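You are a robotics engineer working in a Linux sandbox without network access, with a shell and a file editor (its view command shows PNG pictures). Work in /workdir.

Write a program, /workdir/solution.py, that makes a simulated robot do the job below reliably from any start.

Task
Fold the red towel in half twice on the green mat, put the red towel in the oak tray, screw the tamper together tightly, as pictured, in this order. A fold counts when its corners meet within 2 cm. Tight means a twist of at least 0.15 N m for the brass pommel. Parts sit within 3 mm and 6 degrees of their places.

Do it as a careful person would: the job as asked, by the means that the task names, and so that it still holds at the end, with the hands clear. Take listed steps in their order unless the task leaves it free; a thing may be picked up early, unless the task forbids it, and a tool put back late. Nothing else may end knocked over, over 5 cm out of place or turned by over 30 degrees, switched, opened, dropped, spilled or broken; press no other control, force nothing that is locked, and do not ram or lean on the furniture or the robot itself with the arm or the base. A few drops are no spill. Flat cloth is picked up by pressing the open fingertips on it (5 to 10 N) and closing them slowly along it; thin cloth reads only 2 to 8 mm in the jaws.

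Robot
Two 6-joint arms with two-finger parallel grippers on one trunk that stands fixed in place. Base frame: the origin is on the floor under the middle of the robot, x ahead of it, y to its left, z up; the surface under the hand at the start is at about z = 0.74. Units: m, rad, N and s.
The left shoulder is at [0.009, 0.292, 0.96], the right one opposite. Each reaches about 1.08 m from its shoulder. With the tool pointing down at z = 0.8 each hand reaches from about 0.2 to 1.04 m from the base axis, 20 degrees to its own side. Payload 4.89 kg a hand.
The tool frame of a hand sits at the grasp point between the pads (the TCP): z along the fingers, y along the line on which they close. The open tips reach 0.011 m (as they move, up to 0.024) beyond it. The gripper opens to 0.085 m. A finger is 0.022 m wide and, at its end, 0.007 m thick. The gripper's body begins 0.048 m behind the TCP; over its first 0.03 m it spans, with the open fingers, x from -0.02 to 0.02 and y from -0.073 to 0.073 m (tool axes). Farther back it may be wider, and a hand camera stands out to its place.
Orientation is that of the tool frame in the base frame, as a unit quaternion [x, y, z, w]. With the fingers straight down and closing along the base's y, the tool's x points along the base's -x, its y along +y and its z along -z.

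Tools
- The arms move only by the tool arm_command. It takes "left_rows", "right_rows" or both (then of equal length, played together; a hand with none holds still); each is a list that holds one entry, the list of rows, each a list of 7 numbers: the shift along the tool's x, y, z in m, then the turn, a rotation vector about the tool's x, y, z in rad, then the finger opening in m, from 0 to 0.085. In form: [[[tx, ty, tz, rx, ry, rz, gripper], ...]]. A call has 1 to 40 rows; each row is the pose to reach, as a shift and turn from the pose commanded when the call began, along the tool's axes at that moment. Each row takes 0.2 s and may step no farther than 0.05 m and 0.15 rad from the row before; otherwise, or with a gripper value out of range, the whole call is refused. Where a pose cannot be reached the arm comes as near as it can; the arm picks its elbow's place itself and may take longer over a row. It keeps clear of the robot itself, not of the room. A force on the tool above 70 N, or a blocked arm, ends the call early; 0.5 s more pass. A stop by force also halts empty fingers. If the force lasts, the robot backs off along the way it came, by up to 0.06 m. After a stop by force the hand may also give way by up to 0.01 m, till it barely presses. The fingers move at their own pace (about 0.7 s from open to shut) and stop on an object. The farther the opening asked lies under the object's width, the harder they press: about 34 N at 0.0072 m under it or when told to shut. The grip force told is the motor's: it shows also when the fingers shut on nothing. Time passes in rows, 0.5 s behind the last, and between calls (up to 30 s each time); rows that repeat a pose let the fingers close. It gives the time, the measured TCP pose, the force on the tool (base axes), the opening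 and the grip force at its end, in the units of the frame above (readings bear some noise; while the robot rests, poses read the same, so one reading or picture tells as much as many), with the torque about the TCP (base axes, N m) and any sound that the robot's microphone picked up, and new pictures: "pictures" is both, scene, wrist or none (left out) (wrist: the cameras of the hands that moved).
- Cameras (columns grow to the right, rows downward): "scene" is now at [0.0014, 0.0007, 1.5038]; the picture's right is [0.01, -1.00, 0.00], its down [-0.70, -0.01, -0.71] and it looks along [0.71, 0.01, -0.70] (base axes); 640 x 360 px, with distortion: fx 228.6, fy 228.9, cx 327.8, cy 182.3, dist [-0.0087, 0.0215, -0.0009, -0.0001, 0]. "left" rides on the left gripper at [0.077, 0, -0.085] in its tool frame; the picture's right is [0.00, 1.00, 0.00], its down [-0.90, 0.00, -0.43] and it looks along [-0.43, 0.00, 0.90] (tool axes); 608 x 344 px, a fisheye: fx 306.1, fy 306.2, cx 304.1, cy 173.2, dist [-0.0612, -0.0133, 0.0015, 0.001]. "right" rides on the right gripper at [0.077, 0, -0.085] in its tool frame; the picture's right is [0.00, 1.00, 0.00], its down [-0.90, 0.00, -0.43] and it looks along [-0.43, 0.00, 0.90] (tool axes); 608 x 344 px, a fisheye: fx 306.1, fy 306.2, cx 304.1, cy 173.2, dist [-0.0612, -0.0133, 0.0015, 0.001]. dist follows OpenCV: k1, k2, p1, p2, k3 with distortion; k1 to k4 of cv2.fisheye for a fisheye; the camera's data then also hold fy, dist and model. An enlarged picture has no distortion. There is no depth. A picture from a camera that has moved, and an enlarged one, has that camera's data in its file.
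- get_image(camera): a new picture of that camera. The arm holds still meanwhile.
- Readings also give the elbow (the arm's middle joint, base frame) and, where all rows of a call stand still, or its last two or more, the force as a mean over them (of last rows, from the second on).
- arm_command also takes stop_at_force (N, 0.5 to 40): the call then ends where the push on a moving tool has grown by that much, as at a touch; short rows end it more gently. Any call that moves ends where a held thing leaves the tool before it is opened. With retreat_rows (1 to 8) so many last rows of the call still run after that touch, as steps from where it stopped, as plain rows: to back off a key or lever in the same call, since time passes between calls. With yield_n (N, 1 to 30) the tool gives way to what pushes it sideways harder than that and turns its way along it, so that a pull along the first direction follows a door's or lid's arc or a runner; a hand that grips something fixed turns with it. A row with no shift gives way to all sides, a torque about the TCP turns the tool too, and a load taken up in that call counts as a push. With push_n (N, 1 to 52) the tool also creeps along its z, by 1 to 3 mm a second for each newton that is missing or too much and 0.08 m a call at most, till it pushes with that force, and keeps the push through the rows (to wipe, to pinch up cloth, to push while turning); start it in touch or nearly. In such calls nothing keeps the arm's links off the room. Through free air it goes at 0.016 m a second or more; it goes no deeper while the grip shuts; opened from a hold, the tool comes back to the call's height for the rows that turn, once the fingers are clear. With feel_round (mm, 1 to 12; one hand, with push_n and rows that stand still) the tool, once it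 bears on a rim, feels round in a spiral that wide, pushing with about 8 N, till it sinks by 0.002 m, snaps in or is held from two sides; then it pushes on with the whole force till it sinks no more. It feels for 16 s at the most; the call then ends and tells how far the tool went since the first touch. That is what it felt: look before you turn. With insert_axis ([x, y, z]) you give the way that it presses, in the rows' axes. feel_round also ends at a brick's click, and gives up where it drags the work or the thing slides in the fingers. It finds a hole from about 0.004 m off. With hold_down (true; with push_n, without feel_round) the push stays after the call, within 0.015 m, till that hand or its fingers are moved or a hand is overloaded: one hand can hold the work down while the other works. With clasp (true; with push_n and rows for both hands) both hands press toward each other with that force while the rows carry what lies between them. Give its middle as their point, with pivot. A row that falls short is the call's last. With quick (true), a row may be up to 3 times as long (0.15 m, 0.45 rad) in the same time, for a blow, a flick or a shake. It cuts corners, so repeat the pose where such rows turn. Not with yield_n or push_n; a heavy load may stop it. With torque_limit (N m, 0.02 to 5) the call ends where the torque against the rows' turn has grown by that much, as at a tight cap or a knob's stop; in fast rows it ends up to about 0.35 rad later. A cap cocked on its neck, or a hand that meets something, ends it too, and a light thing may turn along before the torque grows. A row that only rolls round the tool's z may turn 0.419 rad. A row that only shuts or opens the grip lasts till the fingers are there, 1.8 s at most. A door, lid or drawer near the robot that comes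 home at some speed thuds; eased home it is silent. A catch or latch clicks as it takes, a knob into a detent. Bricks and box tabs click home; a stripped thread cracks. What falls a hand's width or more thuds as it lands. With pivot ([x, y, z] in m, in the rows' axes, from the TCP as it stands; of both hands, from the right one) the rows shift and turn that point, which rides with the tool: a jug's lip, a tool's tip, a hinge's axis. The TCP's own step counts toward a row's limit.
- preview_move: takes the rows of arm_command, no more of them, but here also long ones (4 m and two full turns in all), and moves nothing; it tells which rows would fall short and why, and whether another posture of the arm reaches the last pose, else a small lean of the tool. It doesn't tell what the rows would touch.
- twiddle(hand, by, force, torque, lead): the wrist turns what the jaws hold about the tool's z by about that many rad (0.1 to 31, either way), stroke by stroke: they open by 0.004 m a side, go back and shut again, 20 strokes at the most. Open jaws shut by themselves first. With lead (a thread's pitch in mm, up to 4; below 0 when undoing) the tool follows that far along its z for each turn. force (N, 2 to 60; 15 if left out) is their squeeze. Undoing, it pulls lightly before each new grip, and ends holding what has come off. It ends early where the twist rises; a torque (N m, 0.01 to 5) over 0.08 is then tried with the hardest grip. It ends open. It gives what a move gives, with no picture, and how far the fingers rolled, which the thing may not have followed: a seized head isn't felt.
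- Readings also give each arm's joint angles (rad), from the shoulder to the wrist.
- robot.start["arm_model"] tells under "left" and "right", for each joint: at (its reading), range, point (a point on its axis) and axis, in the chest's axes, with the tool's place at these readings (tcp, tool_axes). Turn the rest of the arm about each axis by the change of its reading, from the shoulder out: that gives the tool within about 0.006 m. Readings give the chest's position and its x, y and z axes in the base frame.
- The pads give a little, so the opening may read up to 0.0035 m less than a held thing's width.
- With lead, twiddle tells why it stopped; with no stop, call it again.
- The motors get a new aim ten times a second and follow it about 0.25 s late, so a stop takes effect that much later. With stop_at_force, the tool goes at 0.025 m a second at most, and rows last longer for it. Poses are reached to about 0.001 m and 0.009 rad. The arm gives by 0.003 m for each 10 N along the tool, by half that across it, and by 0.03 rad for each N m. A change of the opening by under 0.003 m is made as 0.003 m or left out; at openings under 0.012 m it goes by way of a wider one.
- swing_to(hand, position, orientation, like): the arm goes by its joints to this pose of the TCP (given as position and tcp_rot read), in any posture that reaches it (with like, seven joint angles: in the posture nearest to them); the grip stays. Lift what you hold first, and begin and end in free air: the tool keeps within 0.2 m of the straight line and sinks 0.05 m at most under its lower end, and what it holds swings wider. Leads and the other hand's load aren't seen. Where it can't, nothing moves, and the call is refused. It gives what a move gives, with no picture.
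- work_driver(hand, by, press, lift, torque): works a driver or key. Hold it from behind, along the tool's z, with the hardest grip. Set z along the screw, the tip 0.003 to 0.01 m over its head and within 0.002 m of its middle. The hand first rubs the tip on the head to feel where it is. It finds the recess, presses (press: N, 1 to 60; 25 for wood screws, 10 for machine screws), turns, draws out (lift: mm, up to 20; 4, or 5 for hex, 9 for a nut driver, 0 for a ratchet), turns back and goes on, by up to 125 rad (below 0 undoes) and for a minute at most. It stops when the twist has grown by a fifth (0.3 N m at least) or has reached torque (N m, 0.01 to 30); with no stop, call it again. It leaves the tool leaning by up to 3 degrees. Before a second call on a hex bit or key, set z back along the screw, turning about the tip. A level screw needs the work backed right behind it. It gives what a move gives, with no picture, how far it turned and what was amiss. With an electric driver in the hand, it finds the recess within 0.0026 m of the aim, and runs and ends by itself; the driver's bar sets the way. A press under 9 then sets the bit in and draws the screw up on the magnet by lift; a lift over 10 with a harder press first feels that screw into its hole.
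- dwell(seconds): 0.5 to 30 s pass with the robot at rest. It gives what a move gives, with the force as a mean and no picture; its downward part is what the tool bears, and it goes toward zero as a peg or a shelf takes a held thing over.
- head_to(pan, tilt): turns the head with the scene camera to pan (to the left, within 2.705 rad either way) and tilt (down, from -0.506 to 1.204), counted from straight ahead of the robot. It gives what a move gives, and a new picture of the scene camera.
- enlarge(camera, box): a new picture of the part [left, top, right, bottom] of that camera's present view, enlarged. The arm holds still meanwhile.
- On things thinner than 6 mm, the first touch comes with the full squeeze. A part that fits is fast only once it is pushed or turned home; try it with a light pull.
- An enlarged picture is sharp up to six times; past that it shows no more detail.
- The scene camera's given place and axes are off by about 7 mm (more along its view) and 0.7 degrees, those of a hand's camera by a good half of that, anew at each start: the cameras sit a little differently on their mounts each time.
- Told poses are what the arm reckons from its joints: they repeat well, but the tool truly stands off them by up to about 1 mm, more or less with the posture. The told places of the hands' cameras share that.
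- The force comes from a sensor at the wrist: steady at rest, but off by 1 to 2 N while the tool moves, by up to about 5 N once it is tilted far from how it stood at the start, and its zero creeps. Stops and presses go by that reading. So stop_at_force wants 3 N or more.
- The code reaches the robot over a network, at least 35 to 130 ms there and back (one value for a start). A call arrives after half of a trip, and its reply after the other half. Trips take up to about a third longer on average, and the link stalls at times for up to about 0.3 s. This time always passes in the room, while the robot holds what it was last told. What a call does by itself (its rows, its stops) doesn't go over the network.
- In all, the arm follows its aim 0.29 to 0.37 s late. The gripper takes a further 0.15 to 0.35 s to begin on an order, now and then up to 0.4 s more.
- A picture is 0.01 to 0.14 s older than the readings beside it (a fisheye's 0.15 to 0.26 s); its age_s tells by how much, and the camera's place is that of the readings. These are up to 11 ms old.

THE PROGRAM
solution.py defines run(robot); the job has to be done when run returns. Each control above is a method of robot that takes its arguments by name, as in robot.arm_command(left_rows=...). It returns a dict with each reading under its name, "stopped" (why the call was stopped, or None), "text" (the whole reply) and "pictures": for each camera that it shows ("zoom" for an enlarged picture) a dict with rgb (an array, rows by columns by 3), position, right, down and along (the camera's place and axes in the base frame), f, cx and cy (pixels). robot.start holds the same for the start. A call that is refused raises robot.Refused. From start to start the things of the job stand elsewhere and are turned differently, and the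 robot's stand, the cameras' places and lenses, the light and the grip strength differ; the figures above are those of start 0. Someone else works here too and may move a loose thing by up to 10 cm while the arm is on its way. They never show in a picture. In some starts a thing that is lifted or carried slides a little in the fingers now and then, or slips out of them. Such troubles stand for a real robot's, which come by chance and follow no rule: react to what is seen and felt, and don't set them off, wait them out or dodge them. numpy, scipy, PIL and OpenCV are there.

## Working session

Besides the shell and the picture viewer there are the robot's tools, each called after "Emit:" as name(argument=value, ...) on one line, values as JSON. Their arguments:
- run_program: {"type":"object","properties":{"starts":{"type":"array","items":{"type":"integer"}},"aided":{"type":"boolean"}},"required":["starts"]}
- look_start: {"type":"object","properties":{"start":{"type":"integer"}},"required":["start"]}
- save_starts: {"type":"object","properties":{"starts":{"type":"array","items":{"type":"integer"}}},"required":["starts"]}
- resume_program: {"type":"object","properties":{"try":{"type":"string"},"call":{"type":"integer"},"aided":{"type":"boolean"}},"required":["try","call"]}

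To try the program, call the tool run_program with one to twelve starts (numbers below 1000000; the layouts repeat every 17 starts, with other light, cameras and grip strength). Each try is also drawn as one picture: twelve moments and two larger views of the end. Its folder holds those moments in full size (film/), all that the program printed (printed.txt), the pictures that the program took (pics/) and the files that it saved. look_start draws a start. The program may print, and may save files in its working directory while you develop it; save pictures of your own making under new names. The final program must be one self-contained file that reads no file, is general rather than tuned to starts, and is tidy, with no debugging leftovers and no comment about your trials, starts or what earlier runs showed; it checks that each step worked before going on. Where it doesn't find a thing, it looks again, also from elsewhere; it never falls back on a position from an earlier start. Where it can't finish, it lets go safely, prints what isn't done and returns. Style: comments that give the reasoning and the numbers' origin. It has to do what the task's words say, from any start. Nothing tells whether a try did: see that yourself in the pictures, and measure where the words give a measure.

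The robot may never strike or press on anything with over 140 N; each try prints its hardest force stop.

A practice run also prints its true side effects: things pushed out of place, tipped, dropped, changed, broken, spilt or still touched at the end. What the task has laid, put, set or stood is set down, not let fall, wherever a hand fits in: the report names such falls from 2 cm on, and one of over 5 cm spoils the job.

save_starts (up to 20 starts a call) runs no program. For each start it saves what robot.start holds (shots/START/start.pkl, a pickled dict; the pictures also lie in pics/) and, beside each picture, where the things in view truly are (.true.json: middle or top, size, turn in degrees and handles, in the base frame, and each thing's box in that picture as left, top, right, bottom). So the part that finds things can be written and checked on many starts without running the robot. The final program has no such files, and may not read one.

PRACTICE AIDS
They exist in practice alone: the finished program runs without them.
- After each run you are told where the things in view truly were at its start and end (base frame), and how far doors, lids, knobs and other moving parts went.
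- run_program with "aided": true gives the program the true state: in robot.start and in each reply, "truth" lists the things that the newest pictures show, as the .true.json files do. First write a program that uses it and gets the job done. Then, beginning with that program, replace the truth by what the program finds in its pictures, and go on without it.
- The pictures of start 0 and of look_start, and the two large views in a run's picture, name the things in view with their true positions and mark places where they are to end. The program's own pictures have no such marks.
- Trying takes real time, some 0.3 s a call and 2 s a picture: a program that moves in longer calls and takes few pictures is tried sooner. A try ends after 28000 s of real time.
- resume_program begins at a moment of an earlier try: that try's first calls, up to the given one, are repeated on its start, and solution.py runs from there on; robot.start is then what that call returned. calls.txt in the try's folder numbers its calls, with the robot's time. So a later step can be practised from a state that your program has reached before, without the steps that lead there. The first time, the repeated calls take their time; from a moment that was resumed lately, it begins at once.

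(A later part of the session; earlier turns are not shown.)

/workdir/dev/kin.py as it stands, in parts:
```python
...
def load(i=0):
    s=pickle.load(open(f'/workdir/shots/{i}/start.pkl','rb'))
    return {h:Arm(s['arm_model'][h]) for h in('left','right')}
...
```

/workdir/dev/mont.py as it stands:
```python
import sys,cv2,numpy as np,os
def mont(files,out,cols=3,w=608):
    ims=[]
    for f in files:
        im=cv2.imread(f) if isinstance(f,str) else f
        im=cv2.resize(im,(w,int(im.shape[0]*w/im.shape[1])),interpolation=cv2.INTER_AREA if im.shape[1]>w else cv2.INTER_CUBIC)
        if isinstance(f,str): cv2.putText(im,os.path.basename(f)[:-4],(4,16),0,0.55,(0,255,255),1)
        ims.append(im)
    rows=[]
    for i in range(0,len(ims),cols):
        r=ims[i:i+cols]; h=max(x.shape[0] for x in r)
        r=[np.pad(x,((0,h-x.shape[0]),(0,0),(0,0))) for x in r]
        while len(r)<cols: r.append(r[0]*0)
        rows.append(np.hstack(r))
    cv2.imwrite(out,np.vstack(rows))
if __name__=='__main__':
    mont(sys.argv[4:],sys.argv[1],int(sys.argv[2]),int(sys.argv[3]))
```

```bash
cd /workdir; for R in $(ls -d runs/* | tail -4); do echo $R; cat $R/printed.txt; done; python3 dev/mont.py m.png 4 480 $(for R in $(ls -d runs/* | tail -4); do ls $R/pics/*.png | tail -n +4 | grep -v -E "xx" | sed -n '1p;3,8p' ; ls $R/pics/*left.png | tail -1; done); ls $R/pics/*.png
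```

```text
runs/004_start11
 0 0.0 ([[0.72, -0.046, 0.743], [0.806, -0.128, 0.749], [0.827, -0.101, 0.743], [0.73, 0.079, 0.743]], 0.22, 0.798)
      ([0.6697, 0.1876, 1.0075], [0.0, 0.0, 0.0], 0.0851) ([0.6396, -0.3268, 0.9848], [0.0, 0.0, 0.0], 0.0851) None
right dir [ 0.99780318 -0.06624807] yaw 1.5044997060752632
touch 20 9.8 ([[0.719, -0.048, 0.743], [0.787, -0.14, 0.755], [0.817, -0.108, 0.747], [0.73, 0.079, 0.743]], 0.22, 0.784)
      ([0.7557, 0.1694, 0.9005], [-0.3, 0.3, -0.2], 0.0352) ([0.7302, -0.0462, 0.7722], [0.6, 0.4, 2.8], 0.0352) stopped in row 1 (right hand): the force on the tool changed by as much as was asked; the commanded pose now lies on the row's line, as far along as the tool got
shut 35 13.7 ([[0.721, -0.048, 0.742], [0.778, -0.139, 0.758], [0.81, -0.107, 0.759], [0.73, 0.079, 0.743]], 0.21, 0.796)
      ([0.7557, 0.1695, 0.9005], [-0.2, 0.4, -0.3], 0.0352) ([0.7308, -0.0461, 0.7714], [1.7, 0.9, 5.7], 0.0) None
up 40 14.8 ([[0.721, -0.047, 0.743], [0.783, -0.139, 0.753], [0.81, -0.107, 0.75], [0.73, 0.079, 0.743]], 0.22, 0.784)
      ([0.7558, 0.1694, 0.9004], [-0.5, 0.4, 0.0], 0.0352) ([0.7297, -0.0472, 0.7873], [0.0, 0.3, 0.3], 0.0) None
left dir [0.99999928 0.00119875] yaw -1.5695975740725168
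touch 64 20.4 ([[0.721, -0.047, 0.743], [0.783, -0.139, 0.753], [0.81, -0.107, 0.749], [0.73, 0.079, 0.743]], 0.22, 0.784)
      ([0.7404, 0.0781, 0.7682], [-0.4, 0.0, 1.9], 0.0352) ([0.7297, -0.0472, 0.7873], [0.1, 0.0, 0.1], 0.0) stopped in row 1 (left hand): the force on the tool changed by as much as was asked; the commanded pose now lies on the row's line, as far along as the tool got
shut 106 28.9 ([[0.721, -0.047, 0.743], [0.783, -0.138, 0.754], [0.811, -0.105, 0.748], [0.73, 0.079, 0.743]], 0.22, 0.784)
      ([0.7407, 0.0781, 0.769], [1.6, -1.0, 5.9], 0.0083) ([0.7296, -0.0472, 0.7874], [0.2, 0.2, -0.2], 0.0) None
up 114 30.7 ([[0.721, -0.047, 0.743], [0.784, -0.138, 0.754], [0.812, -0.104, 0.748], [0.729, 0.08, 0.743]], 0.22, 0.783)
      ([0.7392, 0.079, 0.7871], [0.0, 0.3, -0.8], 0.0019) ([0.7297, -0.0472, 0.7873], [0.2, 0.1, 0.3], 0.0) None
lifted 127 33.9 ([[0.82, 0.021, 0.822], [0.767, -0.041, 0.757], [0.817, 0.044, 0.85], [0.779, 0.107, 1.01]], 0.16, 1.081)
      ([0.7951, 0.035, 1.0964], [-1.1, 0.4, -0.3], 0.0019) ([0.7955, -0.1262, 1.097], [0.4, 0.1, 0.6], 0.0) None
taut 143 38.8 ([[0.82, 0.106, 0.822], [0.774, 0.043, 0.756], [0.818, 0.129, 0.851], [0.794, 0.188, 1.008]], 0.16, 1.081)
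      ([0.7955, 0.1155, 1.0966], [-0.4, 0.0, -1.1], 0.0019) ([0.7958, -0.2057, 1.0972], [0.5, -0.3, 0.1], 0.0) None
far 150 40.4 ([[0.88, 0.099, 0.782], [0.792, 0.034, 0.743], [0.876, 0.123, 0.81], [0.84, 0.185, 0.97]], 0.15, 1.041)
      ([0.8569, 0.1129, 1.0566], [-0.7, 0.6, -0.4], 0.0019) ([0.8758, -0.2015, 1.0471], [-0.2, 0.2, 0.4], 0.0) None
laid 164 44.8 ([[0.849, 0.124, 0.748], [0.792, 0.034, 0.743], [0.808, 0.141, 0.743], [0.685, 0.176, 0.744]], 0.28, 0.797)
      ([0.6362, 0.1128, 0.7875], [-0.3, 0.3, 0.1], 0.0019) ([0.6551, -0.2017, 0.7779], [0.5, -0.3, 0.1], 0.0) None
end 176 51.2 ([[0.849, 0.123, 0.745], [0.792, 0.034, 0.743], [0.808, 0.141, 0.743], [0.685, 0.177, 0.744]], 0.29, 0.797)
      ([0.7558, -0.0435, 0.9772], [-0.7, 0.5, -0.1], 0.0851) ([0.6512, -0.3508, 0.9474], [0.6, -0.6, 0.2], 0.0347) None
runs/004_start2
 0 0.0 ([[0.81, 0.041, 0.744], [0.916, -0.017, 0.745], [0.929, 0.005, 0.747], [0.796, 0.152, 0.743]], 0.2, 0.798)
      ([0.701, 0.2557, 1.0054], [0.0, 0.0, 0.0], 0.0853) ([0.6224, -0.2932, 0.9877], [0.0, 0.0, 0.0], 0.0853) None
right dir [ 0.93689193 -0.34961908] yaw 1.2136318276490368
touch 25 10.4 ([[0.812, 0.028, 0.751], [0.916, -0.02, 0.746], [0.936, 0.013, 0.757], [0.796, 0.152, 0.743]], 0.21, 0.783)
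      ([0.842, 0.2607, 0.8998], [-0.5, -0.3, -0.2], 0.0352) ([0.82, 0.0374, 0.7719], [0.3, 0.1, 1.5], 0.0348) stopped in row 1 (right hand): the force on the tool changed by as much as was asked; the commanded pose now lies on the row's line, as far along as the tool got
shut 40 14.0 ([[0.81, 0.026, 0.743], [0.912, -0.024, 0.752], [0.923, 0.009, 0.782], [0.796, 0.152, 0.743]], 0.21, 0.783)
      ([0.842, 0.2607, 0.8999], [-0.4, -0.3, -0.3], 0.0352) ([0.8201, 0.0374, 0.7695], [1.2, -1.5, 5.6], 0.0) None
up 45 15.2 ([[0.81, 0.027, 0.743], [0.913, -0.025, 0.75], [0.928, 0.011, 0.772], [0.796, 0.152, 0.743]], 0.21, 0.78)
      ([0.8421, 0.2607, 0.8998], [-0.3, 0.1, -0.1], 0.0352) ([0.8186, 0.0375, 0.7868], [0.0, -0.2, -0.5], 0.0) None
left dir [ 0.96354877 -0.26753276] yaw -1.8416278647470237
touch 65 21.2 ([[0.81, 0.027, 0.743], [0.913, -0.025, 0.75], [0.928, 0.012, 0.77], [0.796, 0.152, 0.743]], 0.2, 0.781)
      ([0.806, 0.1488, 0.7687], [0.1, 0.7, 1.1], 0.0352) ([0.8186, 0.0376, 0.7869], [-0.1, -0.2, -0.2], 0.0) stopped in row 1 (left hand): the force on the tool changed by as much as was asked; the commanded pose now lies on the row's line, as far along as the tool got
shut 93 29.6 ([[0.81, 0.027, 0.743], [0.913, -0.025, 0.75], [0.93, 0.027, 0.774], [0.796, 0.152, 0.743]], 0.2, 0.782)
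      ([0.8064, 0.1488, 0.7693], [1.0, 0.4, 6.8], 0.006) ([0.8185, 0.0376, 0.787], [0.1, -0.6, -0.1], 0.0) None
up 102 31.4 ([[0.81, 0.027, 0.743], [0.913, -0.025, 0.75], [0.931, 0.027, 0.774], [0.796, 0.152, 0.744]], 0.21, 0.782)
      ([0.8046, 0.1498, 0.7864], [-0.4, 0.1, -0.4], 0.0024) ([0.8186, 0.0375, 0.7869], [-0.4, -0.2, -0.3], 0.0) None
lifted 115 34.6 ([[0.785, 0.053, 0.797], [0.836, 0.08, 0.76], [0.83, 0.127, 0.861], [0.824, 0.16, 0.972]], 0.12, 1.064)
      ([0.8414, 0.0921, 1.07], [0.1, 0.2, -0.8], 0.0024) ([0.8405, -0.0586, 1.0454], [-0.2, -0.3, 0.0], 0.0) None
taut 133 39.4 ([[0.791, 0.138, 0.797], [0.848, 0.154, 0.76], [0.836, 0.198, 0.859], [0.824, 0.237, 0.97]], 0.13, 1.065)
      ([0.8447, 0.172, 1.0703], [0.4, 0.4, -0.5], 0.0024) ([0.8354, -0.1389, 1.045], [-0.4, 0.4, 0.3], 0.0) None
far 137 40.6 ([[0.834, 0.127, 0.772], [0.891, 0.159, 0.743], [0.87, 0.198, 0.836], [0.865, 0.236, 0.947]], 0.13, 1.042)
      ([0.88, 0.1692, 1.0473], [0.3, -0.3, -0.2], 0.0024) ([0.8755, -0.1389, 1.02], [-0.2, -0.2, 0.3], 0.0) None
laid 153 45.0 ([[0.795, 0.13, 0.76], [0.887, 0.158, 0.743], [0.799, 0.148, 0.743], [0.726, 0.183, 0.743]], 0.33, 0.799)
      ([0.6584, 0.1737, 0.7782], [0.5, -0.1, 0.4], 0.0024) ([0.6554, -0.1238, 0.749], [-0.2, -0.7, -0.1], 0.0) None
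end 167 51.5 ([[0.798, 0.129, 0.759], [0.887, 0.158, 0.743], [0.799, 0.148, 0.743], [0.726, 0.183, 0.743]], 0.34, 0.799)
      ([0.7749, 0.0151, 0.9687], [-0.1, 0.7, -0.7], 0.0848) ([0.5892, -0.3205, 0.9183], [0.4, 0.2, -0.2], 0.0348) None
runs/004_start4
 0 0.0 ([[0.756, 0.031, 0.743], [0.75, -0.1, 0.745], [0.862, -0.028, 0.743], [0.876, 0.157, 0.743]], 0.29, 0.79)
      ([0.5521, 0.093, 1.0792], [0.0, 0.0, 0.0], 0.0853) ([0.5337, -0.3918, 1.057], [0.0, 0.0, 0.0], 0.0853) None
right dir [ 0.83963061 -0.54315784] yaw 0.9966027802497894
touch 19 11.1 ([[0.755, 0.028, 0.743], [0.751, -0.098, 0.745], [0.854, -0.031, 0.747], [0.876, 0.157, 0.743]], 0.29, 0.789)
      ([0.7941, 0.234, 0.8999], [1.0, 0.1, 1.4], 0.0349) ([0.7645, 0.0247, 0.7703], [0.0, 0.1, 2.5], 0.0351) stopped in row 1 (right hand): the force on the tool changed by as much as was asked; the commanded pose now lies on the row's line, as far along as the tool got
shut 30 13.8 ([[0.755, 0.028, 0.742], [0.752, -0.098, 0.745], [0.851, -0.013, 0.778], [0.876, 0.157, 0.743]], 0.3, 0.792)
      ([0.794, 0.234, 0.8999], [0.6, 0.2, 1.6], 0.0349) ([0.7658, 0.0245, 0.7708], [1.8, -0.6, 5.8], 0.002) None
up 38 15.9 ([[0.756, 0.028, 0.743], [0.754, -0.097, 0.745], [0.852, -0.014, 0.766], [0.876, 0.157, 0.743]], 0.31, 0.791)
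      ([0.7941, 0.234, 0.8998], [0.7, -0.5, 1.3], 0.0349) ([0.7625, 0.0268, 0.7861], [-0.1, -0.4, 0.3], 0.002) None
left dir [-0.31514794 -0.94904256] yaw -0.32061252855076106
touch 55 20.0 ([[0.756, 0.028, 0.743], [0.754, -0.097, 0.745], [0.853, -0.014, 0.766], [0.877, 0.157, 0.743]], 0.31, 0.791)
      ([0.8728, 0.1473, 0.7666], [0.5, 0.6, 3.4], 0.0349) ([0.7629, 0.0269, 0.7865], [0.1, -0.4, 0.3], 0.002) stopped in row 1 (left hand): the force on the tool changed by as much as was asked; the commanded pose now lies on the row's line, as far along as the tool got
shut 67 23.7 ([[0.756, 0.029, 0.743], [0.756, -0.097, 0.745], [0.856, -0.008, 0.764], [0.876, 0.157, 0.743]], 0.3, 0.791)
      ([0.8728, 0.1469, 0.7672], [-0.8, -1.7, 5.6], 0.0024) ([0.7628, 0.0269, 0.7867], [-0.1, -0.5, 0.3], 0.002) None
up 73 24.9 ([[0.756, 0.029, 0.743], [0.756, -0.097, 0.745], [0.856, -0.008, 0.762], [0.89, 0.169, 0.752]], 0.31, 0.796)
      ([0.8725, 0.1477, 0.7878], [0.5, 0.1, -0.2], 0.0024) ([0.7629, 0.027, 0.7865], [0.3, -0.4, 0.3], 0.002) None
lifted 88 28.2 ([[0.828, 0.051, 0.865], [0.783, -0.156, 0.926], [0.809, -0.118, 0.983], [0.83, 0.031, 1.081]], 0.15, 1.09)
      ([0.7956, 0.0332, 1.0976], [0.6, 0.7, 0.9], 0.0024) ([0.7922, -0.1226, 1.0976], [-0.2, -0.3, -0.1], 0.002) None
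taut 97 30.7 ([[0.789, 0.067, 0.866], [0.784, -0.183, 0.924], [0.803, -0.136, 0.984], [0.832, 0.057, 1.082]], 0.16, 1.089)
      ([0.7964, 0.0612, 1.0971], [0.6, -1.1, 0.8], 0.0024) ([0.7924, -0.1502, 1.0971], [0.0, 1.5, 0.0], 0.002) stopped in row 10 (left hand): the force on the tool changed by as much as was asked; the commanded pose now lies on the row's line, as far along as the tool got
far 104 32.0 ([[0.841, 0.068, 0.85], [0.827, -0.187, 0.902], [0.843, -0.127, 0.96], [0.857, 0.056, 1.067]], 0.17, 1.073)
      ([0.8211, 0.0605, 1.0821], [0.9, -1.2, 0.9], 0.0024) ([0.8335, -0.1481, 1.0734], [-0.3, 1.7, 0.4], 0.002) None
laid 122 36.4 ([[0.746, 0.067, 0.749], [0.682, -0.196, 0.758], [0.682, -0.137, 0.755], [0.639, 0.039, 0.794]], 0.39, 0.801)
      ([0.6017, 0.0598, 0.8107], [0.3, -2.6, 1.6], 0.0024) ([0.6129, -0.1506, 0.8046], [-0.2, 1.6, 0.1], 0.002) None
end 143 42.8 ([[0.506, 0.134, 0.001], [0.661, -0.127, 0.034], [0.719, 0.043, 0.001], [0.747, 0.113, 0.001]], 0.57, 0.051)
      ([0.7203, -0.0415, 1.0015], [0.2, 1.1, 0.8], 0.0853) ([0.6087, -0.3541, 0.9752], [0.0, 0.1, -0.3], 0.0349) None
runs/004_start7
 0 0.0 ([[0.693, -0.021, 0.743], [0.791, -0.085, 0.749], [0.799, -0.05, 0.743], [0.687, 0.12, 0.744]], 0.22, 0.799)
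      ([0.5463, 0.1248, 1.0392], [0.0, 0.0, 0.0], 0.0852) ([0.6774, -0.3561, 1.0567], [0.0, 0.0, 0.0], 0.0852) None
right dir [ 0.99908587 -0.04274843] yaw 1.5280348645799742
touch 24 10.9 ([[0.692, -0.025, 0.743], [0.779, -0.099, 0.757], [0.799, -0.051, 0.743], [0.687, 0.12, 0.743]], 0.21, 0.789)
      ([0.7259, 0.2071, 0.9004], [0.1, 0.1, -0.3], 0.0348) ([0.7035, -0.0219, 0.7713], [-0.3, 0.4, 2.6], 0.0352) stopped in row 1 (right hand): the force on the tool changed by as much as was asked; the commanded pose now lies on the row's line, as far along as the tool got
shut 43 14.5 ([[0.692, -0.025, 0.743], [0.766, -0.106, 0.761], [0.801, -0.044, 0.759], [0.687, 0.12, 0.743]], 0.21, 0.792)
      ([0.7259, 0.207, 0.9005], [0.0, -0.2, -0.3], 0.0348) ([0.7041, -0.0219, 0.7719], [2.4, -0.2, 6.0], 0.0056) None
up 53 16.6 ([[0.692, -0.024, 0.743], [0.764, -0.11, 0.758], [0.799, -0.047, 0.754], [0.687, 0.12, 0.743]], 0.21, 0.788)
      ([0.7259, 0.207, 0.9004], [0.2, -0.2, -0.4], 0.0348) ([0.702, -0.0211, 0.7867], [0.4, 0.0, -0.3], 0.002) None
left dir [ 0.98177625 -0.1900405 ] yaw -1.7619997248532877
touch 76 22.5 ([[0.692, -0.024, 0.743], [0.764, -0.11, 0.758], [0.788, -0.044, 0.743], [0.687, 0.12, 0.743]], 0.21, 0.79)
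      ([0.6972, 0.1179, 0.7677], [-0.5, 0.7, 1.9], 0.0348) ([0.702, -0.0211, 0.7867], [0.5, -0.1, -0.2], 0.002) stopped in row 1 (left hand): the force on the tool changed by as much as was asked; the commanded pose now lies on the row's line, as far along as the tool got
shut 89 26.1 ([[0.692, -0.024, 0.743], [0.764, -0.11, 0.758], [0.787, -0.043, 0.743], [0.687, 0.12, 0.743]], 0.21, 0.79)
      ([0.6974, 0.1177, 0.7683], [0.2, 0.5, 6.0], 0.0016) ([0.702, -0.0212, 0.7868], [0.3, 0.1, -0.1], 0.002) None
up 95 27.3 ([[0.692, -0.024, 0.743], [0.764, -0.11, 0.757], [0.785, -0.04, 0.743], [0.674, 0.123, 0.745]], 0.22, 0.789)
      ([0.6961, 0.1185, 0.7874], [0.0, 0.3, -0.5], 0.0016) ([0.7021, -0.0211, 0.7866], [0.5, 0.0, -0.4], 0.002) None
lifted 111 30.7 ([[0.755, 0.074, 0.835], [0.736, -0.125, 0.973], [0.763, -0.062, 0.958], [0.7, 0.122, 1.044]], 0.21, 1.084)
      ([0.7449, 0.0859, 1.0968], [-0.2, 0.1, -0.1], 0.0016) ([0.7456, -0.0759, 1.0959], [0.0, 0.1, -0.5], 0.002) None
taut 123 33.8 ([[0.75, 0.065, 0.848], [0.746, -0.16, 0.967], [0.776, -0.082, 0.955], [0.723, 0.188, 1.037]], 0.18, 1.08)
      ([0.7451, 0.1262, 1.0967], [0.2, -0.9, -0.2], 0.0016) ([0.7456, -0.1165, 1.0954], [0.2, 1.0, -0.6], 0.002) stopped in row 13 (right hand): the force on the tool changed by as much as was asked; the commanded pose now lies on the row's line, as far along as the tool got
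far 132 35.6 ([[0.82, 0.068, 0.797], [0.823, -0.156, 0.922], [0.842, -0.083, 0.905], [0.804, 0.186, 0.992]], 0.16, 1.034)
      ([0.8246, 0.1223, 1.0501], [-0.2, -0.1, 0.0], 0.0016) ([0.8254, -0.1129, 1.05], [0.0, 0.7, -0.7], 0.002) None
laid 149 39.9 ([[0.772, 0.067, 0.754], [0.676, -0.16, 0.761], [0.717, -0.082, 0.748], [0.627, 0.192, 0.745]], 0.47, 0.789)
      ([0.6059, 0.1228, 0.78], [0.3, -0.4, 0.8], 0.0016) ([0.6054, -0.1124, 0.7807], [0.1, 1.0, 0.8], 0.002) None
end 162 46.5 ([[0.772, 0.067, 0.754], [0.674, -0.173, 0.76], [0.717, -0.083, 0.749], [0.625, 0.192, 0.749]], 0.48, 0.786)
      ([0.7249, 0.0048, 0.9691], [0.1, 0.3, 0.0], 0.0848) ([0.6496, -0.3498, 0.9505], [0.0, -0.1, -0.1], 0.0352) None
runs/004_start7/pics/000_left.png
runs/004_start7/pics/000_right.png
runs/004_start7/pics/000_scene.png
runs/004_start7/pics/001_left.png
runs/004_start7/pics/001_right.png
runs/004_start7/pics/005_right.png
runs/004_start7/pics/009_right.png
runs/004_start7/pics/012_left.png
runs/004_start7/pics/016_left.png
runs/004_start7/pics/020_zoom.png
runs/004_start7/pics/026_left.png
runs/004_start7/pics/026_right.png
```

View /workdir/m.png

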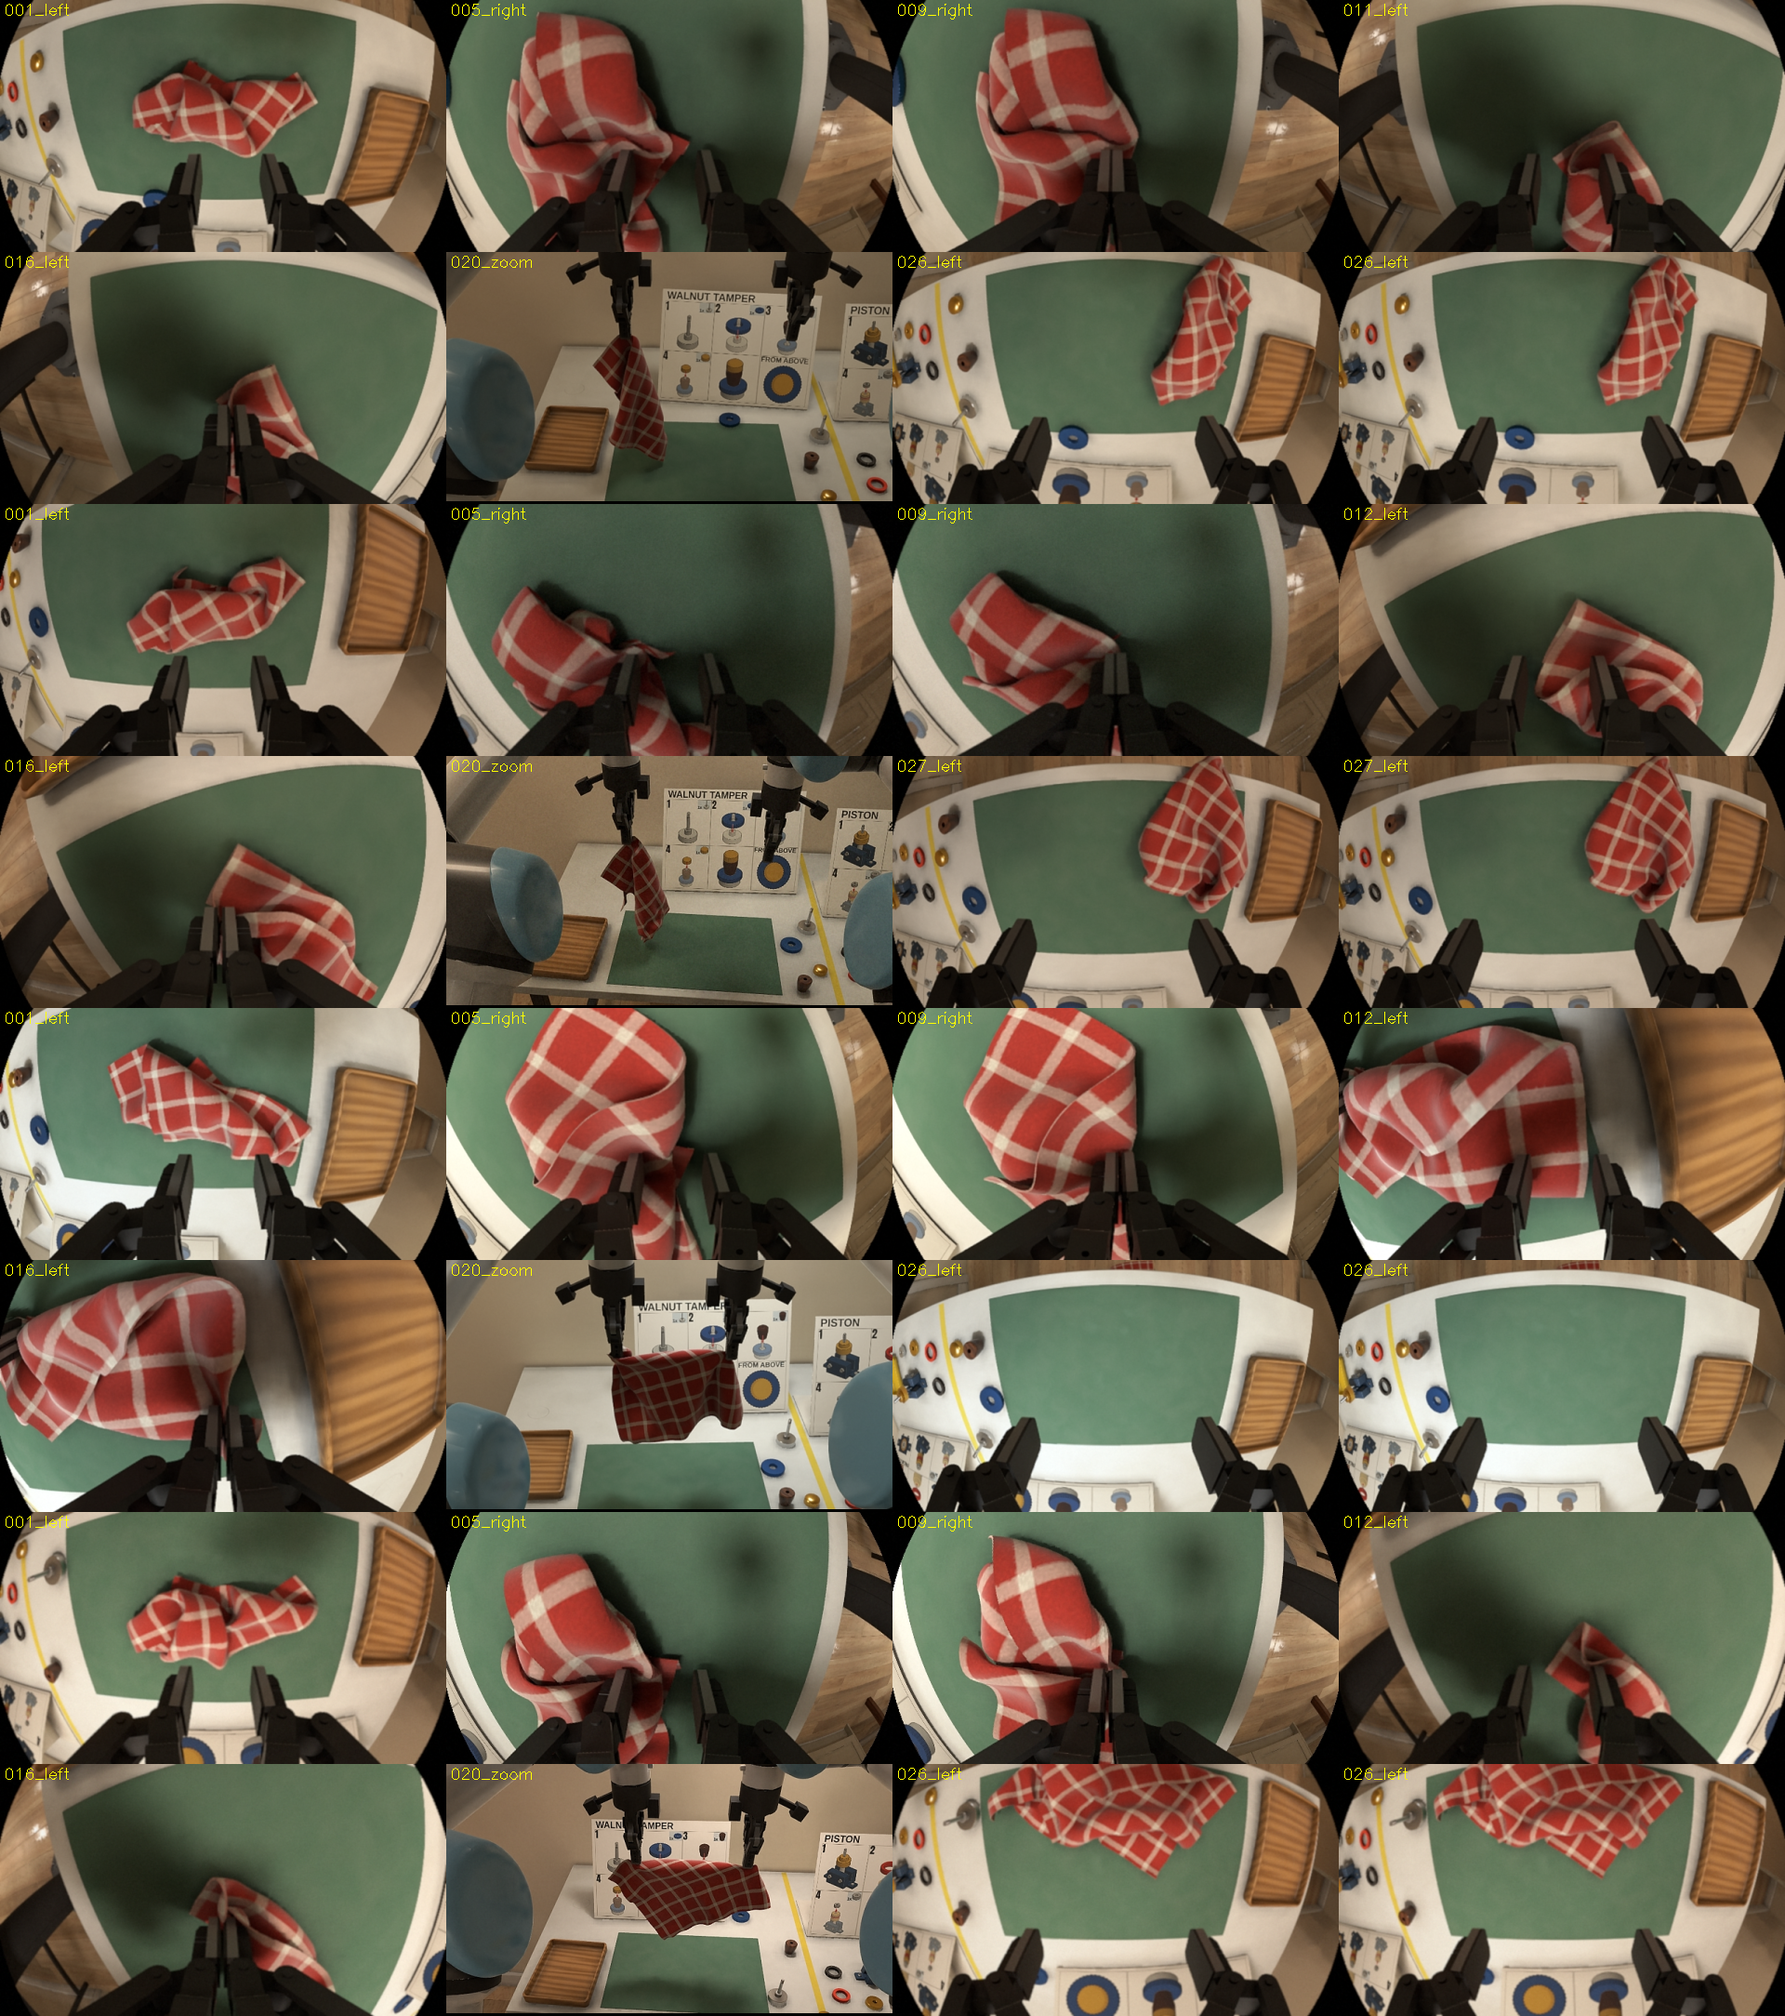

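```bash
cd /workdir; cat > dev/a_head.py <<'EOF'
import cv2
import numpy as np
from scipy import ndimage, optimize
from scipy.spatial.transform import Rotation as Rot

HANDS = ("left", "right")
SIDE = {"left": 1.0, "right": -1.0}          # sign of y on each hand's own side
OTHER = {"left": "right", "right": "left"}
UP = np.array([0.0, 0.0, 1.0])


class Trouble(Exception):
    """A step cannot be finished; the text says why."""


def unit(v):
    v = np.asarray(v, float)
    return v / (np.linalg.norm(v) + 1e-12)


def wrap(angle, period=2 * np.pi):
    return (angle + period / 2) % period - period / 2


def heading(v):
    return float(np.arctan2(v[1], v[0]))


def bearing(angle):
    return np.array([np.cos(angle), np.sin(angle)])


def at(xy, z):
    return np.array([xy[0], xy[1], z], float)


def down(yaw=0.0, nod=0.0):
    """Fingers down. At yaw 0 they close along the base's y and the camera is on the robot's
    side. nod swings the fingers away from the camera about their closing line, so both
    fingertips stay equally high."""
    return Rot.from_rotvec([0, 0, yaw]) * Rot.from_quat([0, 1, 0, 0]) * Rot.from_rotvec([0, -nod, 0])


EOF
cat > dev/b_motion.py <<'EOF'
# ---------------------------------------------------------------------------- motion

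class ArmModel:
    """Kinematics from robot.start["arm_model"], to pick poses that the arm can reach."""

    def __init__(self, model, chest):
        self.used = [i for i, a in enumerate(model["axis"]) if np.linalg.norm(a) > 0.5]
        self.home = np.array(model["at"])[self.used]
        self.limits = np.array(model["range"])[self.used]
        self.points = np.array(model["point"])[self.used] + chest
        self.axes = np.array([unit(model["axis"][i]) for i in self.used])
        self.tcp = np.array(model["tcp"]) + chest
        self.tool = Rot.from_matrix(np.array(model["tool_axes"]).T).as_matrix()

    def forward(self, q):
        turn, shift, points, axes = np.eye(3), np.zeros(3), [], []
        for own, point, axis in zip(Rot.from_rotvec(self.axes * (q - self.home)[:, None]).as_matrix(),
                                    self.points, self.axes):
            points.append(turn @ point + shift)
            axes.append(turn @ axis)
            shift = shift + turn @ (point - own @ point)
            turn = turn @ own
        return turn @ self.tcp + shift, turn @ self.tool, np.array(points), np.array(axes)

    def reaches(self, position, rot, bend=0.3):
        """True if the pose is reached in the start's posture with the elbow bent by `bend`."""
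        q, goal = self.home.copy(), rot.as_matrix()
        for _ in range(30):
            tcp, tool, points, axes = self.forward(q)
            error = np.r_[position - tcp, 0.3 * Rot.from_matrix(goal @ tool.T).as_rotvec()]
            if np.linalg.norm(error) < 5e-4:
                return q[2] > bend and abs(q[4]) > 0.35 and abs(q[5]) < self.limits[5, 1] - 0.1
            jac = np.vstack([np.cross(axes, tcp - points).T, 0.3 * axes.T])
            step = np.linalg.solve(jac.T @ jac + 1e-4 * np.eye(6), jac.T @ error)
            q = np.clip(q + step * min(1.0, 0.5 / np.abs(step).max()), *self.limits.T)
        return False


class Arms:
    """Moves both hands to poses in the base frame and keeps track of what was commanded."""

    def __init__(self, robot):
        self.robot, self.reply = robot, robot.start
        chest = np.array(self.reply["chest position"])
        self.model = {h: ArmModel(self.reply["arm_model"][h], chest) for h in HANDS}
        self.pos = {h: self.measured(h)[0] for h in HANDS}
        self.rot = {h: self.measured(h)[1] for h in HANDS}
        self.gap = {h: min(0.085, self.width(h)) for h in HANDS}

    def measured(self, hand):
        return np.array(self.reply[hand + "_position"]), Rot.from_quat(self.reply[hand + "_tcp_rot"])

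    def width(self, hand):
        return self.reply[hand + "_width"]

    def force(self, hand):
        return np.array(self.reply.get(hand + "_mean force", self.reply[hand + "_wrist_force"]))

    def take_reply(self, reply):
        """After a stop or a press the commanded pose is no longer the last row: where the
        reading differs by more than the arm's accuracy (1 mm, 0.009 rad), go by the reading."""
        self.reply = reply
        for hand in HANDS:
            pos, rot = self.measured(hand)
            if np.linalg.norm(pos - self.pos[hand]) > 0.0015:
                self.pos[hand] = pos
            if (rot.inv() * self.rot[hand]).magnitude() > 0.012:
                self.rot[hand] = rot
        return reply

    def play(self, paths, **options):
        """paths: for each hand equally many (position, rotation, opening), one a row."""
        count = len(next(iter(paths.values())))
        for first in range(0, count, 40):
            rows = {}
            for hand, path in paths.items():
                back, part = self.rot[hand].inv(), path[first:first + 40]
                rows[hand + "_rows"] = [[np.r_[back.apply(p - self.pos[hand]), (back * r).as_rotvec(), g].tolist()
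                                         for p, r, g in part]]
            reply = self.robot.arm_command(**rows, **options)
            for hand, path in paths.items():
                self.pos[hand], self.rot[hand], self.gap[hand] = path[first:first + 40][-1]
            if self.take_reply(reply)["stopped"]:
                break
        return self.reply

    def follow(self, *waypoints, step=0.045, settle=0, **options):
        """Straight lines through waypoints, each {hand: (position, rotation, opening)}; None
        keeps a value. The hands arrive together. Rows may step 0.05 m and 0.15 rad at most."""
        hands = {h for w in waypoints for h in w}
        now = {h: (self.pos[h], self.rot[h], self.gap[h]) for h in hands}
        paths = {h: [] for h in hands}
        for waypoint in waypoints:
            goal = {h: tuple(old if new is None else new for new, old in
                             zip(waypoint.get(h, (None,) * 3), now[h])) for h in hands}
            shift = {h: np.asarray(goal[h][0], float) - now[h][0] for h in hands}
            turn = {h: (now[h][1].inv() * goal[h][1]).as_rotvec() for h in hands}
            count = max(1, *(int(np.ceil(max(np.linalg.norm(shift[h]) / step, np.linalg.norm(turn[h]) / 0.145)))
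                             for h in hands))
            for h in hands:
                paths[h] += [(now[h][0] + shift[h] * k, now[h][1] * Rot.from_rotvec(turn[h] * k), goal[h][2])
                             for k in np.arange(1, count + 1) / count]
                now[h] = paths[h][-1]
        return self.play({h: p + p[-1:] * settle for h, p in paths.items()}, **options)

    def go(self, hand, position=None, rot=None, gap=None, **options):
        return self.follow({hand: (position, rot, gap)}, **options)

    def leaning(self, hand, position, yaw=0.0, least=0.0):
        """The most upright rotation that reaches there: leaning the fingers away from the
        shoulder brings the wrist nearer to it."""
        away = unit(np.asarray(position)[:2] - self.model[hand].points[0][:2])
        for lean in np.arange(least, 1.5, 0.08):
            rot = Rot.from_rotvec(lean * np.array([away[1], -away[0], 0])) * down(yaw)
            if self.model[hand].reaches(position, rot):
                break
        return rot

    def pose(self, hand, position, yaw=0.0, gap=None):
        position = np.asarray(position, float)
        return position, self.leaning(hand, position, yaw), gap


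EOF
cat > dev/c_cam.py <<'EOF'
# ---------------------------------------------------------------------------- cameras

class View:
    """A picture with its camera: maps between base-frame points and pixels."""

    def __init__(self, picture):
        self.rgb = picture["rgb"]
        self.origin = np.array(picture["position"], float)
        self.axes = np.array([picture["right"], picture["down"], picture["along"]], float)
        self.focal = np.array([picture["f"], picture.get("fy", picture["f"])])
        self.centre = np.array([picture["cx"], picture["cy"]])
        self.dist = np.array(picture.get("dist", np.zeros(5)), float)
        self.fisheye = picture.get("model") == "fisheye"

    def pixels(self, points):
        x, y, z = np.moveaxis((np.asarray(points, float) - self.origin) @ self.axes.T, -1, 0)
        k = self.dist
        if self.fisheye:
            r = np.hypot(x, y) + 1e-12
            t = np.arctan2(r, z)
            s = t * (1 + k[0] * t ** 2 + k[1] * t ** 4 + k[2] * t ** 6 + k[3] * t ** 8) / r
            u, v = x * s, y * s
        else:
            x, y = x / np.maximum(z, 1e-3), y / np.maximum(z, 1e-3)
            r2 = x * x + y * y
            s = 1 + k[0] * r2 + k[1] * r2 ** 2 + k[4] * r2 ** 3
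            u = x * s + 2 * k[2] * x * y + k[3] * (r2 + 2 * x * x)
            v = y * s + k[2] * (r2 + 2 * y * y) + 2 * k[3] * x * y
        return np.stack([u, v], -1) * self.focal + self.centre

    def rays(self, pixels):
        flat = ((np.asarray(pixels, float).reshape(-1, 1, 2) - self.centre) / self.focal)
        undo = cv2.fisheye.undistortPoints if self.fisheye else cv2.undistortPoints
        flat = undo(flat, np.eye(3), self.dist).reshape(-1, 2)
        rays = np.c_[flat, np.ones(len(flat))] @ self.axes
        return (rays / np.linalg.norm(rays, axis=1)[:, None]).reshape(np.shape(pixels)[:-1] + (3,))

    def on_level(self, pixels, z):
        rays = self.rays(pixels)
        return self.origin + rays * ((z - self.origin[2]) / rays[..., 2:])

    def sample(self, points, image=None):
        uv = self.pixels(points).astype(np.float32)
        return cv2.remap(self.rgb if image is None else image, uv[..., 0], uv[..., 1], cv2.INTER_LINEAR)


class Plan:
    """A grid on a level plane, as seen from above: rows run toward the robot, columns to its right."""

    def __init__(self, centre, half, z, res=0.001):
        self.corner, self.res, self.z = np.asarray(centre[:2]) + half, res, z
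        rows, cols = np.meshgrid(*(np.arange(int(2 * h / res) + 1) for h in half), indexing="ij")
        self.xy = self.corner - np.stack([rows, cols], -1) * res
        self.points = np.concatenate([self.xy, np.full(rows.shape + (1,), z)], -1)

    def to_xy(self, col_row):
        return self.corner - np.asarray(col_row, float)[..., ::-1] * self.res

    def to_cell(self, xy):
        return ((self.corner - np.asarray(xy)[..., :2]) / self.res)[..., ::-1]


EOF
cat > dev/dbg.py <<'EOF'
import time as _time, pickle as _pickle
_T0=_time.time()
def LOG(*a):
    with open('log.txt','a') as f:
        f.write(' '.join(str(np.round(x,3).tolist()) if isinstance(x,(np.ndarray,float,np.floating)) else str(x) for x in a)+'\n')
_N=[0]
def SAVE(name,im):
    _N[0]+=1
    cv2.imwrite(f'd{_N[0]:03d}_{name}.jpg',im[...,::-1] if im.ndim==3 else im,[cv2.IMWRITE_JPEG_QUALITY,90])
_TRUTH={}
def TRUE(reply,name):
    for t in reply.get('truth',[]): _TRUTH[t['name']]=t
    return _TRUTH.get(name)
def TW(a,tag):
    t=TRUE(a.reply,'red towel')
    LOG(f"[{a.reply['clock']:.0f}s/{_time.time()-_T0:.0f}]",tag,*( (t['own_corners'],t['lies_open'],t['top_z']) if t else ()),'|',*[x for h in HANDS for x in (np.array(a.reply[h+'_position']),a.width(h))], 'STOP' if a.reply['stopped'] else '', 'SHORT' if 'out of reach' in a.reply['text'] else '')
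    return t and np.array(t['own_corners'])
EOF
cat > dev/exp1.py <<'EOF'
def run(robot):
    a=Arms(robot); st=robot.start
    C=TW(a,'start'); M=np.array(TRUE(st,'green mat')['top']); mx,my,Z=M
    plan=Plan(M,np.array([0.2,0.27]),Z+0.002)
    def look(h,tag,park=False):
        w={h:a.pose(h,[mx-0.06,my+SIDE[h]*(-0.0 if park else 0.08),Z+0.25],0,0.085)}
        if park: w[OTHER[h]]=a.pose(OTHER[h],[mx-0.1,my-SIDE[h]*0.3,Z+0.22],0,0.085)
        r=a.follow(w,settle=1,pictures='wrist' if not park else 'none')
        if park: r=robot.get_image(camera=h)
        v=View(r['pictures'][h]); o=v.sample(plan.points); SAVE(tag,o)
        o=o.astype(int); red=(o[...,0]>1.6*o[...,1])&(o[...,2]>0.6*o[...,1])&(o[...,0]>40)
        m=(o[...,0]>o[...,1]+3)&(ndimage.distance_transform_edt(~red)<8)
        return plan.xy[m]
    def inward(P,c):
        q=P[np.linalg.norm(P-c[:2],axis=1)<0.03]
        return unit(q.mean(0)-c[:2]) if len(q)>20 else unit(P.mean(0)-c[:2])
    def pinch(h,c,d,inset=0.008,gap=0.035):
        g=c[:2]+d*inset
        best=None
        for dy in np.arange(-1.5,1.6,0.15):
            yaw=wrap(heading(d)-np.pi/2+dy,np.pi)
            for nod in (0,.1,.2,.3,.4,.5,.6):
                cost=abs(dy)+2*nod
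                if best and cost>=best[0]: break
                R=down(yaw,nod)
                if a.model[h].reaches(at(g,Z)-R.apply([0,0,0.024]),R) and a.model[h].reaches(at(g,Z+0.05)-R.apply([0,0,0.024]),R,0.15): best=(cost,R,yaw,nod); break
        _,R,yaw,nod=best
        p=at(g,Z+0.011*np.sin(nod))-R.apply([0,0,0.024])
        LOG(h,'pinch',c,'dir',d,'yaw',yaw,'nod',nod)
        a.follow({h:(p+0.05*UP,R,gap)},{h:(p+0.006*UP,R,gap)},settle=1,pictures='wrist')
        a.go(h,p-0.008*UP,stop_at_force=4); TW(a,'touch')
        p=a.pos[h]
        a.play({h:[(p,R,w) for w in (gap,gap*.7,gap*.4,0,0)]},push_n=6); TW(a,'shut')
        a.go(h,p+0.03*UP,R,0,settle=1,pictures='wrist'); C=TW(a,'up')
        tip=a.pos[h]+R.apply([0,0,0.024])
        LOG('   dist tip-corner',np.linalg.norm(C-tip,axis=1))
        return yaw
    def scene(tag):
        r=robot.enlarge(camera='scene',box=[230,30,430,230]); SAVE(tag,r['pictures']['zoom']['rgb'])
    def hang_lay(h,yaw,H):
        s=SIDE[h]; x=mx-0.03
        a.follow({h:a.pose(h,a.pos[h]*[.5,.5,1]+[x/2,my/2,0.15],yaw)},{h:a.pose(h,[x,my-s*0.08,Z+H],0)},step=0.04,settle=3); C=TW(a,'hang')
        scene('hang')
        low=C[:,2].argmin(); ln=Z+H-C[low,2]
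        LOG('low',low,'len',ln)
        a.follow({h:a.pose(h,[x,my-s*0.08,Z+ln+0.005],0)},{h:a.pose(h,[x,my+s*0.21,Z+max(ln-0.24,0.05)],0)},step=0.03); TW(a,'laid')
        return low
    P=look('left','pile',True)
    c=P[P[:,1].argmax()]
    yaw=pinch('left',c,inward(P,c),0.015)
    A=hang_lay('left',yaw,0.43)
    P=look('right','tip1'); C=TW(a,'look')
    yr=pinch('right',C[A],inward(P,C[A]))
    a.go('left',gap=0.05,settle=2); a.go('left',*a.pose('left',[mx-0.1,my+0.33,Z+0.25],0,0.085)); TW(a,'let go')
    B=hang_lay('right',yr,0.46)
    P=look('left','tip2'); C=TW(a,'look')
    yl=pinch('left',C[B],inward(P,C[B]))
    def both(x,half,z,yaw=0,**kw): return {h:a.pose(h,[x,my+SIDE[h]*half,z],SIDE[h]*yaw) for h in HANDS}
    def stretch(x,half,z,far):
        a.follow(both(x,half,z),step=0.035,settle=1); TW(a,'lifted')
        a.follow({h:([x,my+SIDE[h]*far,z],None,None) for h in HANDS},step=0.005,stop_at_force=3); TW(a,'taut')
        tips={h:a.pos[h]+a.rot[h].apply([0,0,0.024]) for h in HANDS}
        LOG('span',np.linalg.norm(tips['left']-tips['right']),a.force('left'),a.force('right'))
        scene('taut')
        return (a.pos['left'][1]-a.pos['right'][1])/2-0.004
    half=stretch(mx+0.05,0.16,Z+0.28,0.25)
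    a.follow(both(mx+0.10,half,Z+0.24),both(mx-0.11,half,Z+0.04),step=0.025); TW(a,'laid diag')
    a.go('left',gap=0.04,settle=2); a.go('left',a.pos['left']+0.06*UP)
    P=look('left','diag'); C=TW(a,'look')
    k=max([(A+1)%4,(A+3)%4],key=lambda i:np.linalg.norm(C[i]-C[A]))
    yl=pinch('left',C[k],inward(P,C[k]))
    half=stretch(mx+0.05,0.12,Z+0.30,0.21)
    a.follow(both(mx+0.13,half,Z+0.27),both(mx-0.11,half,Z+0.035),step=0.025); TW(a,'laid flat')
    a.follow({h:(None,None,0.03) for h in HANDS},settle=2); a.follow({h:(a.pos[h]+0.06*UP,None,None) for h in HANDS})
    P=look('left','flat',True); C=TW(a,'end')
    LOG('sides',np.linalg.norm(C-np.roll(C,1,0),axis=1))
EOF
cat dev/a_head.py dev/b_motion.py dev/c_cam.py dev/dbg.py dev/exp1.py > solution.py
python3 - <<'EOF'
import pickle,time,numpy as np
exec(open('/workdir/solution.py').read())
s=pickle.load(open('/workdir/shots/0/start.pkl','rb'))
class R: start=s
a=Arms(R)
print(down(0,0.3).apply([0,0,1]))
t=time.time()
for h,p in [('left',[0.815,-0.075,1.17]),('left',[0.715,-0.175,1.17]),('right',[0.815,0.085,1.2]),('left',[0.975,0.16,1.01])]:
    r=a.leaning(h,np.array(p)); print(h,p,r.apply([0,0,1]),a.model[h].reaches(np.array(p),r))
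print(time.time()-t)
EOF
```

```text
[ 0.29552021  0.         -0.95533649]
left [0.815, -0.075, 1.17] [ 0.32563236 -0.21356548 -0.92106099] True
left [0.715, -0.175, 1.17] [ 0.28820398 -0.2618876  -0.92106099] True
right [0.815, 0.085, 1.2] [ 0.38383976  0.25672367 -0.88699492] True
left [0.975, 0.16, 1.01] [ 0.37457533 -0.10648928 -0.92106099] True
0.07894229888916016
```

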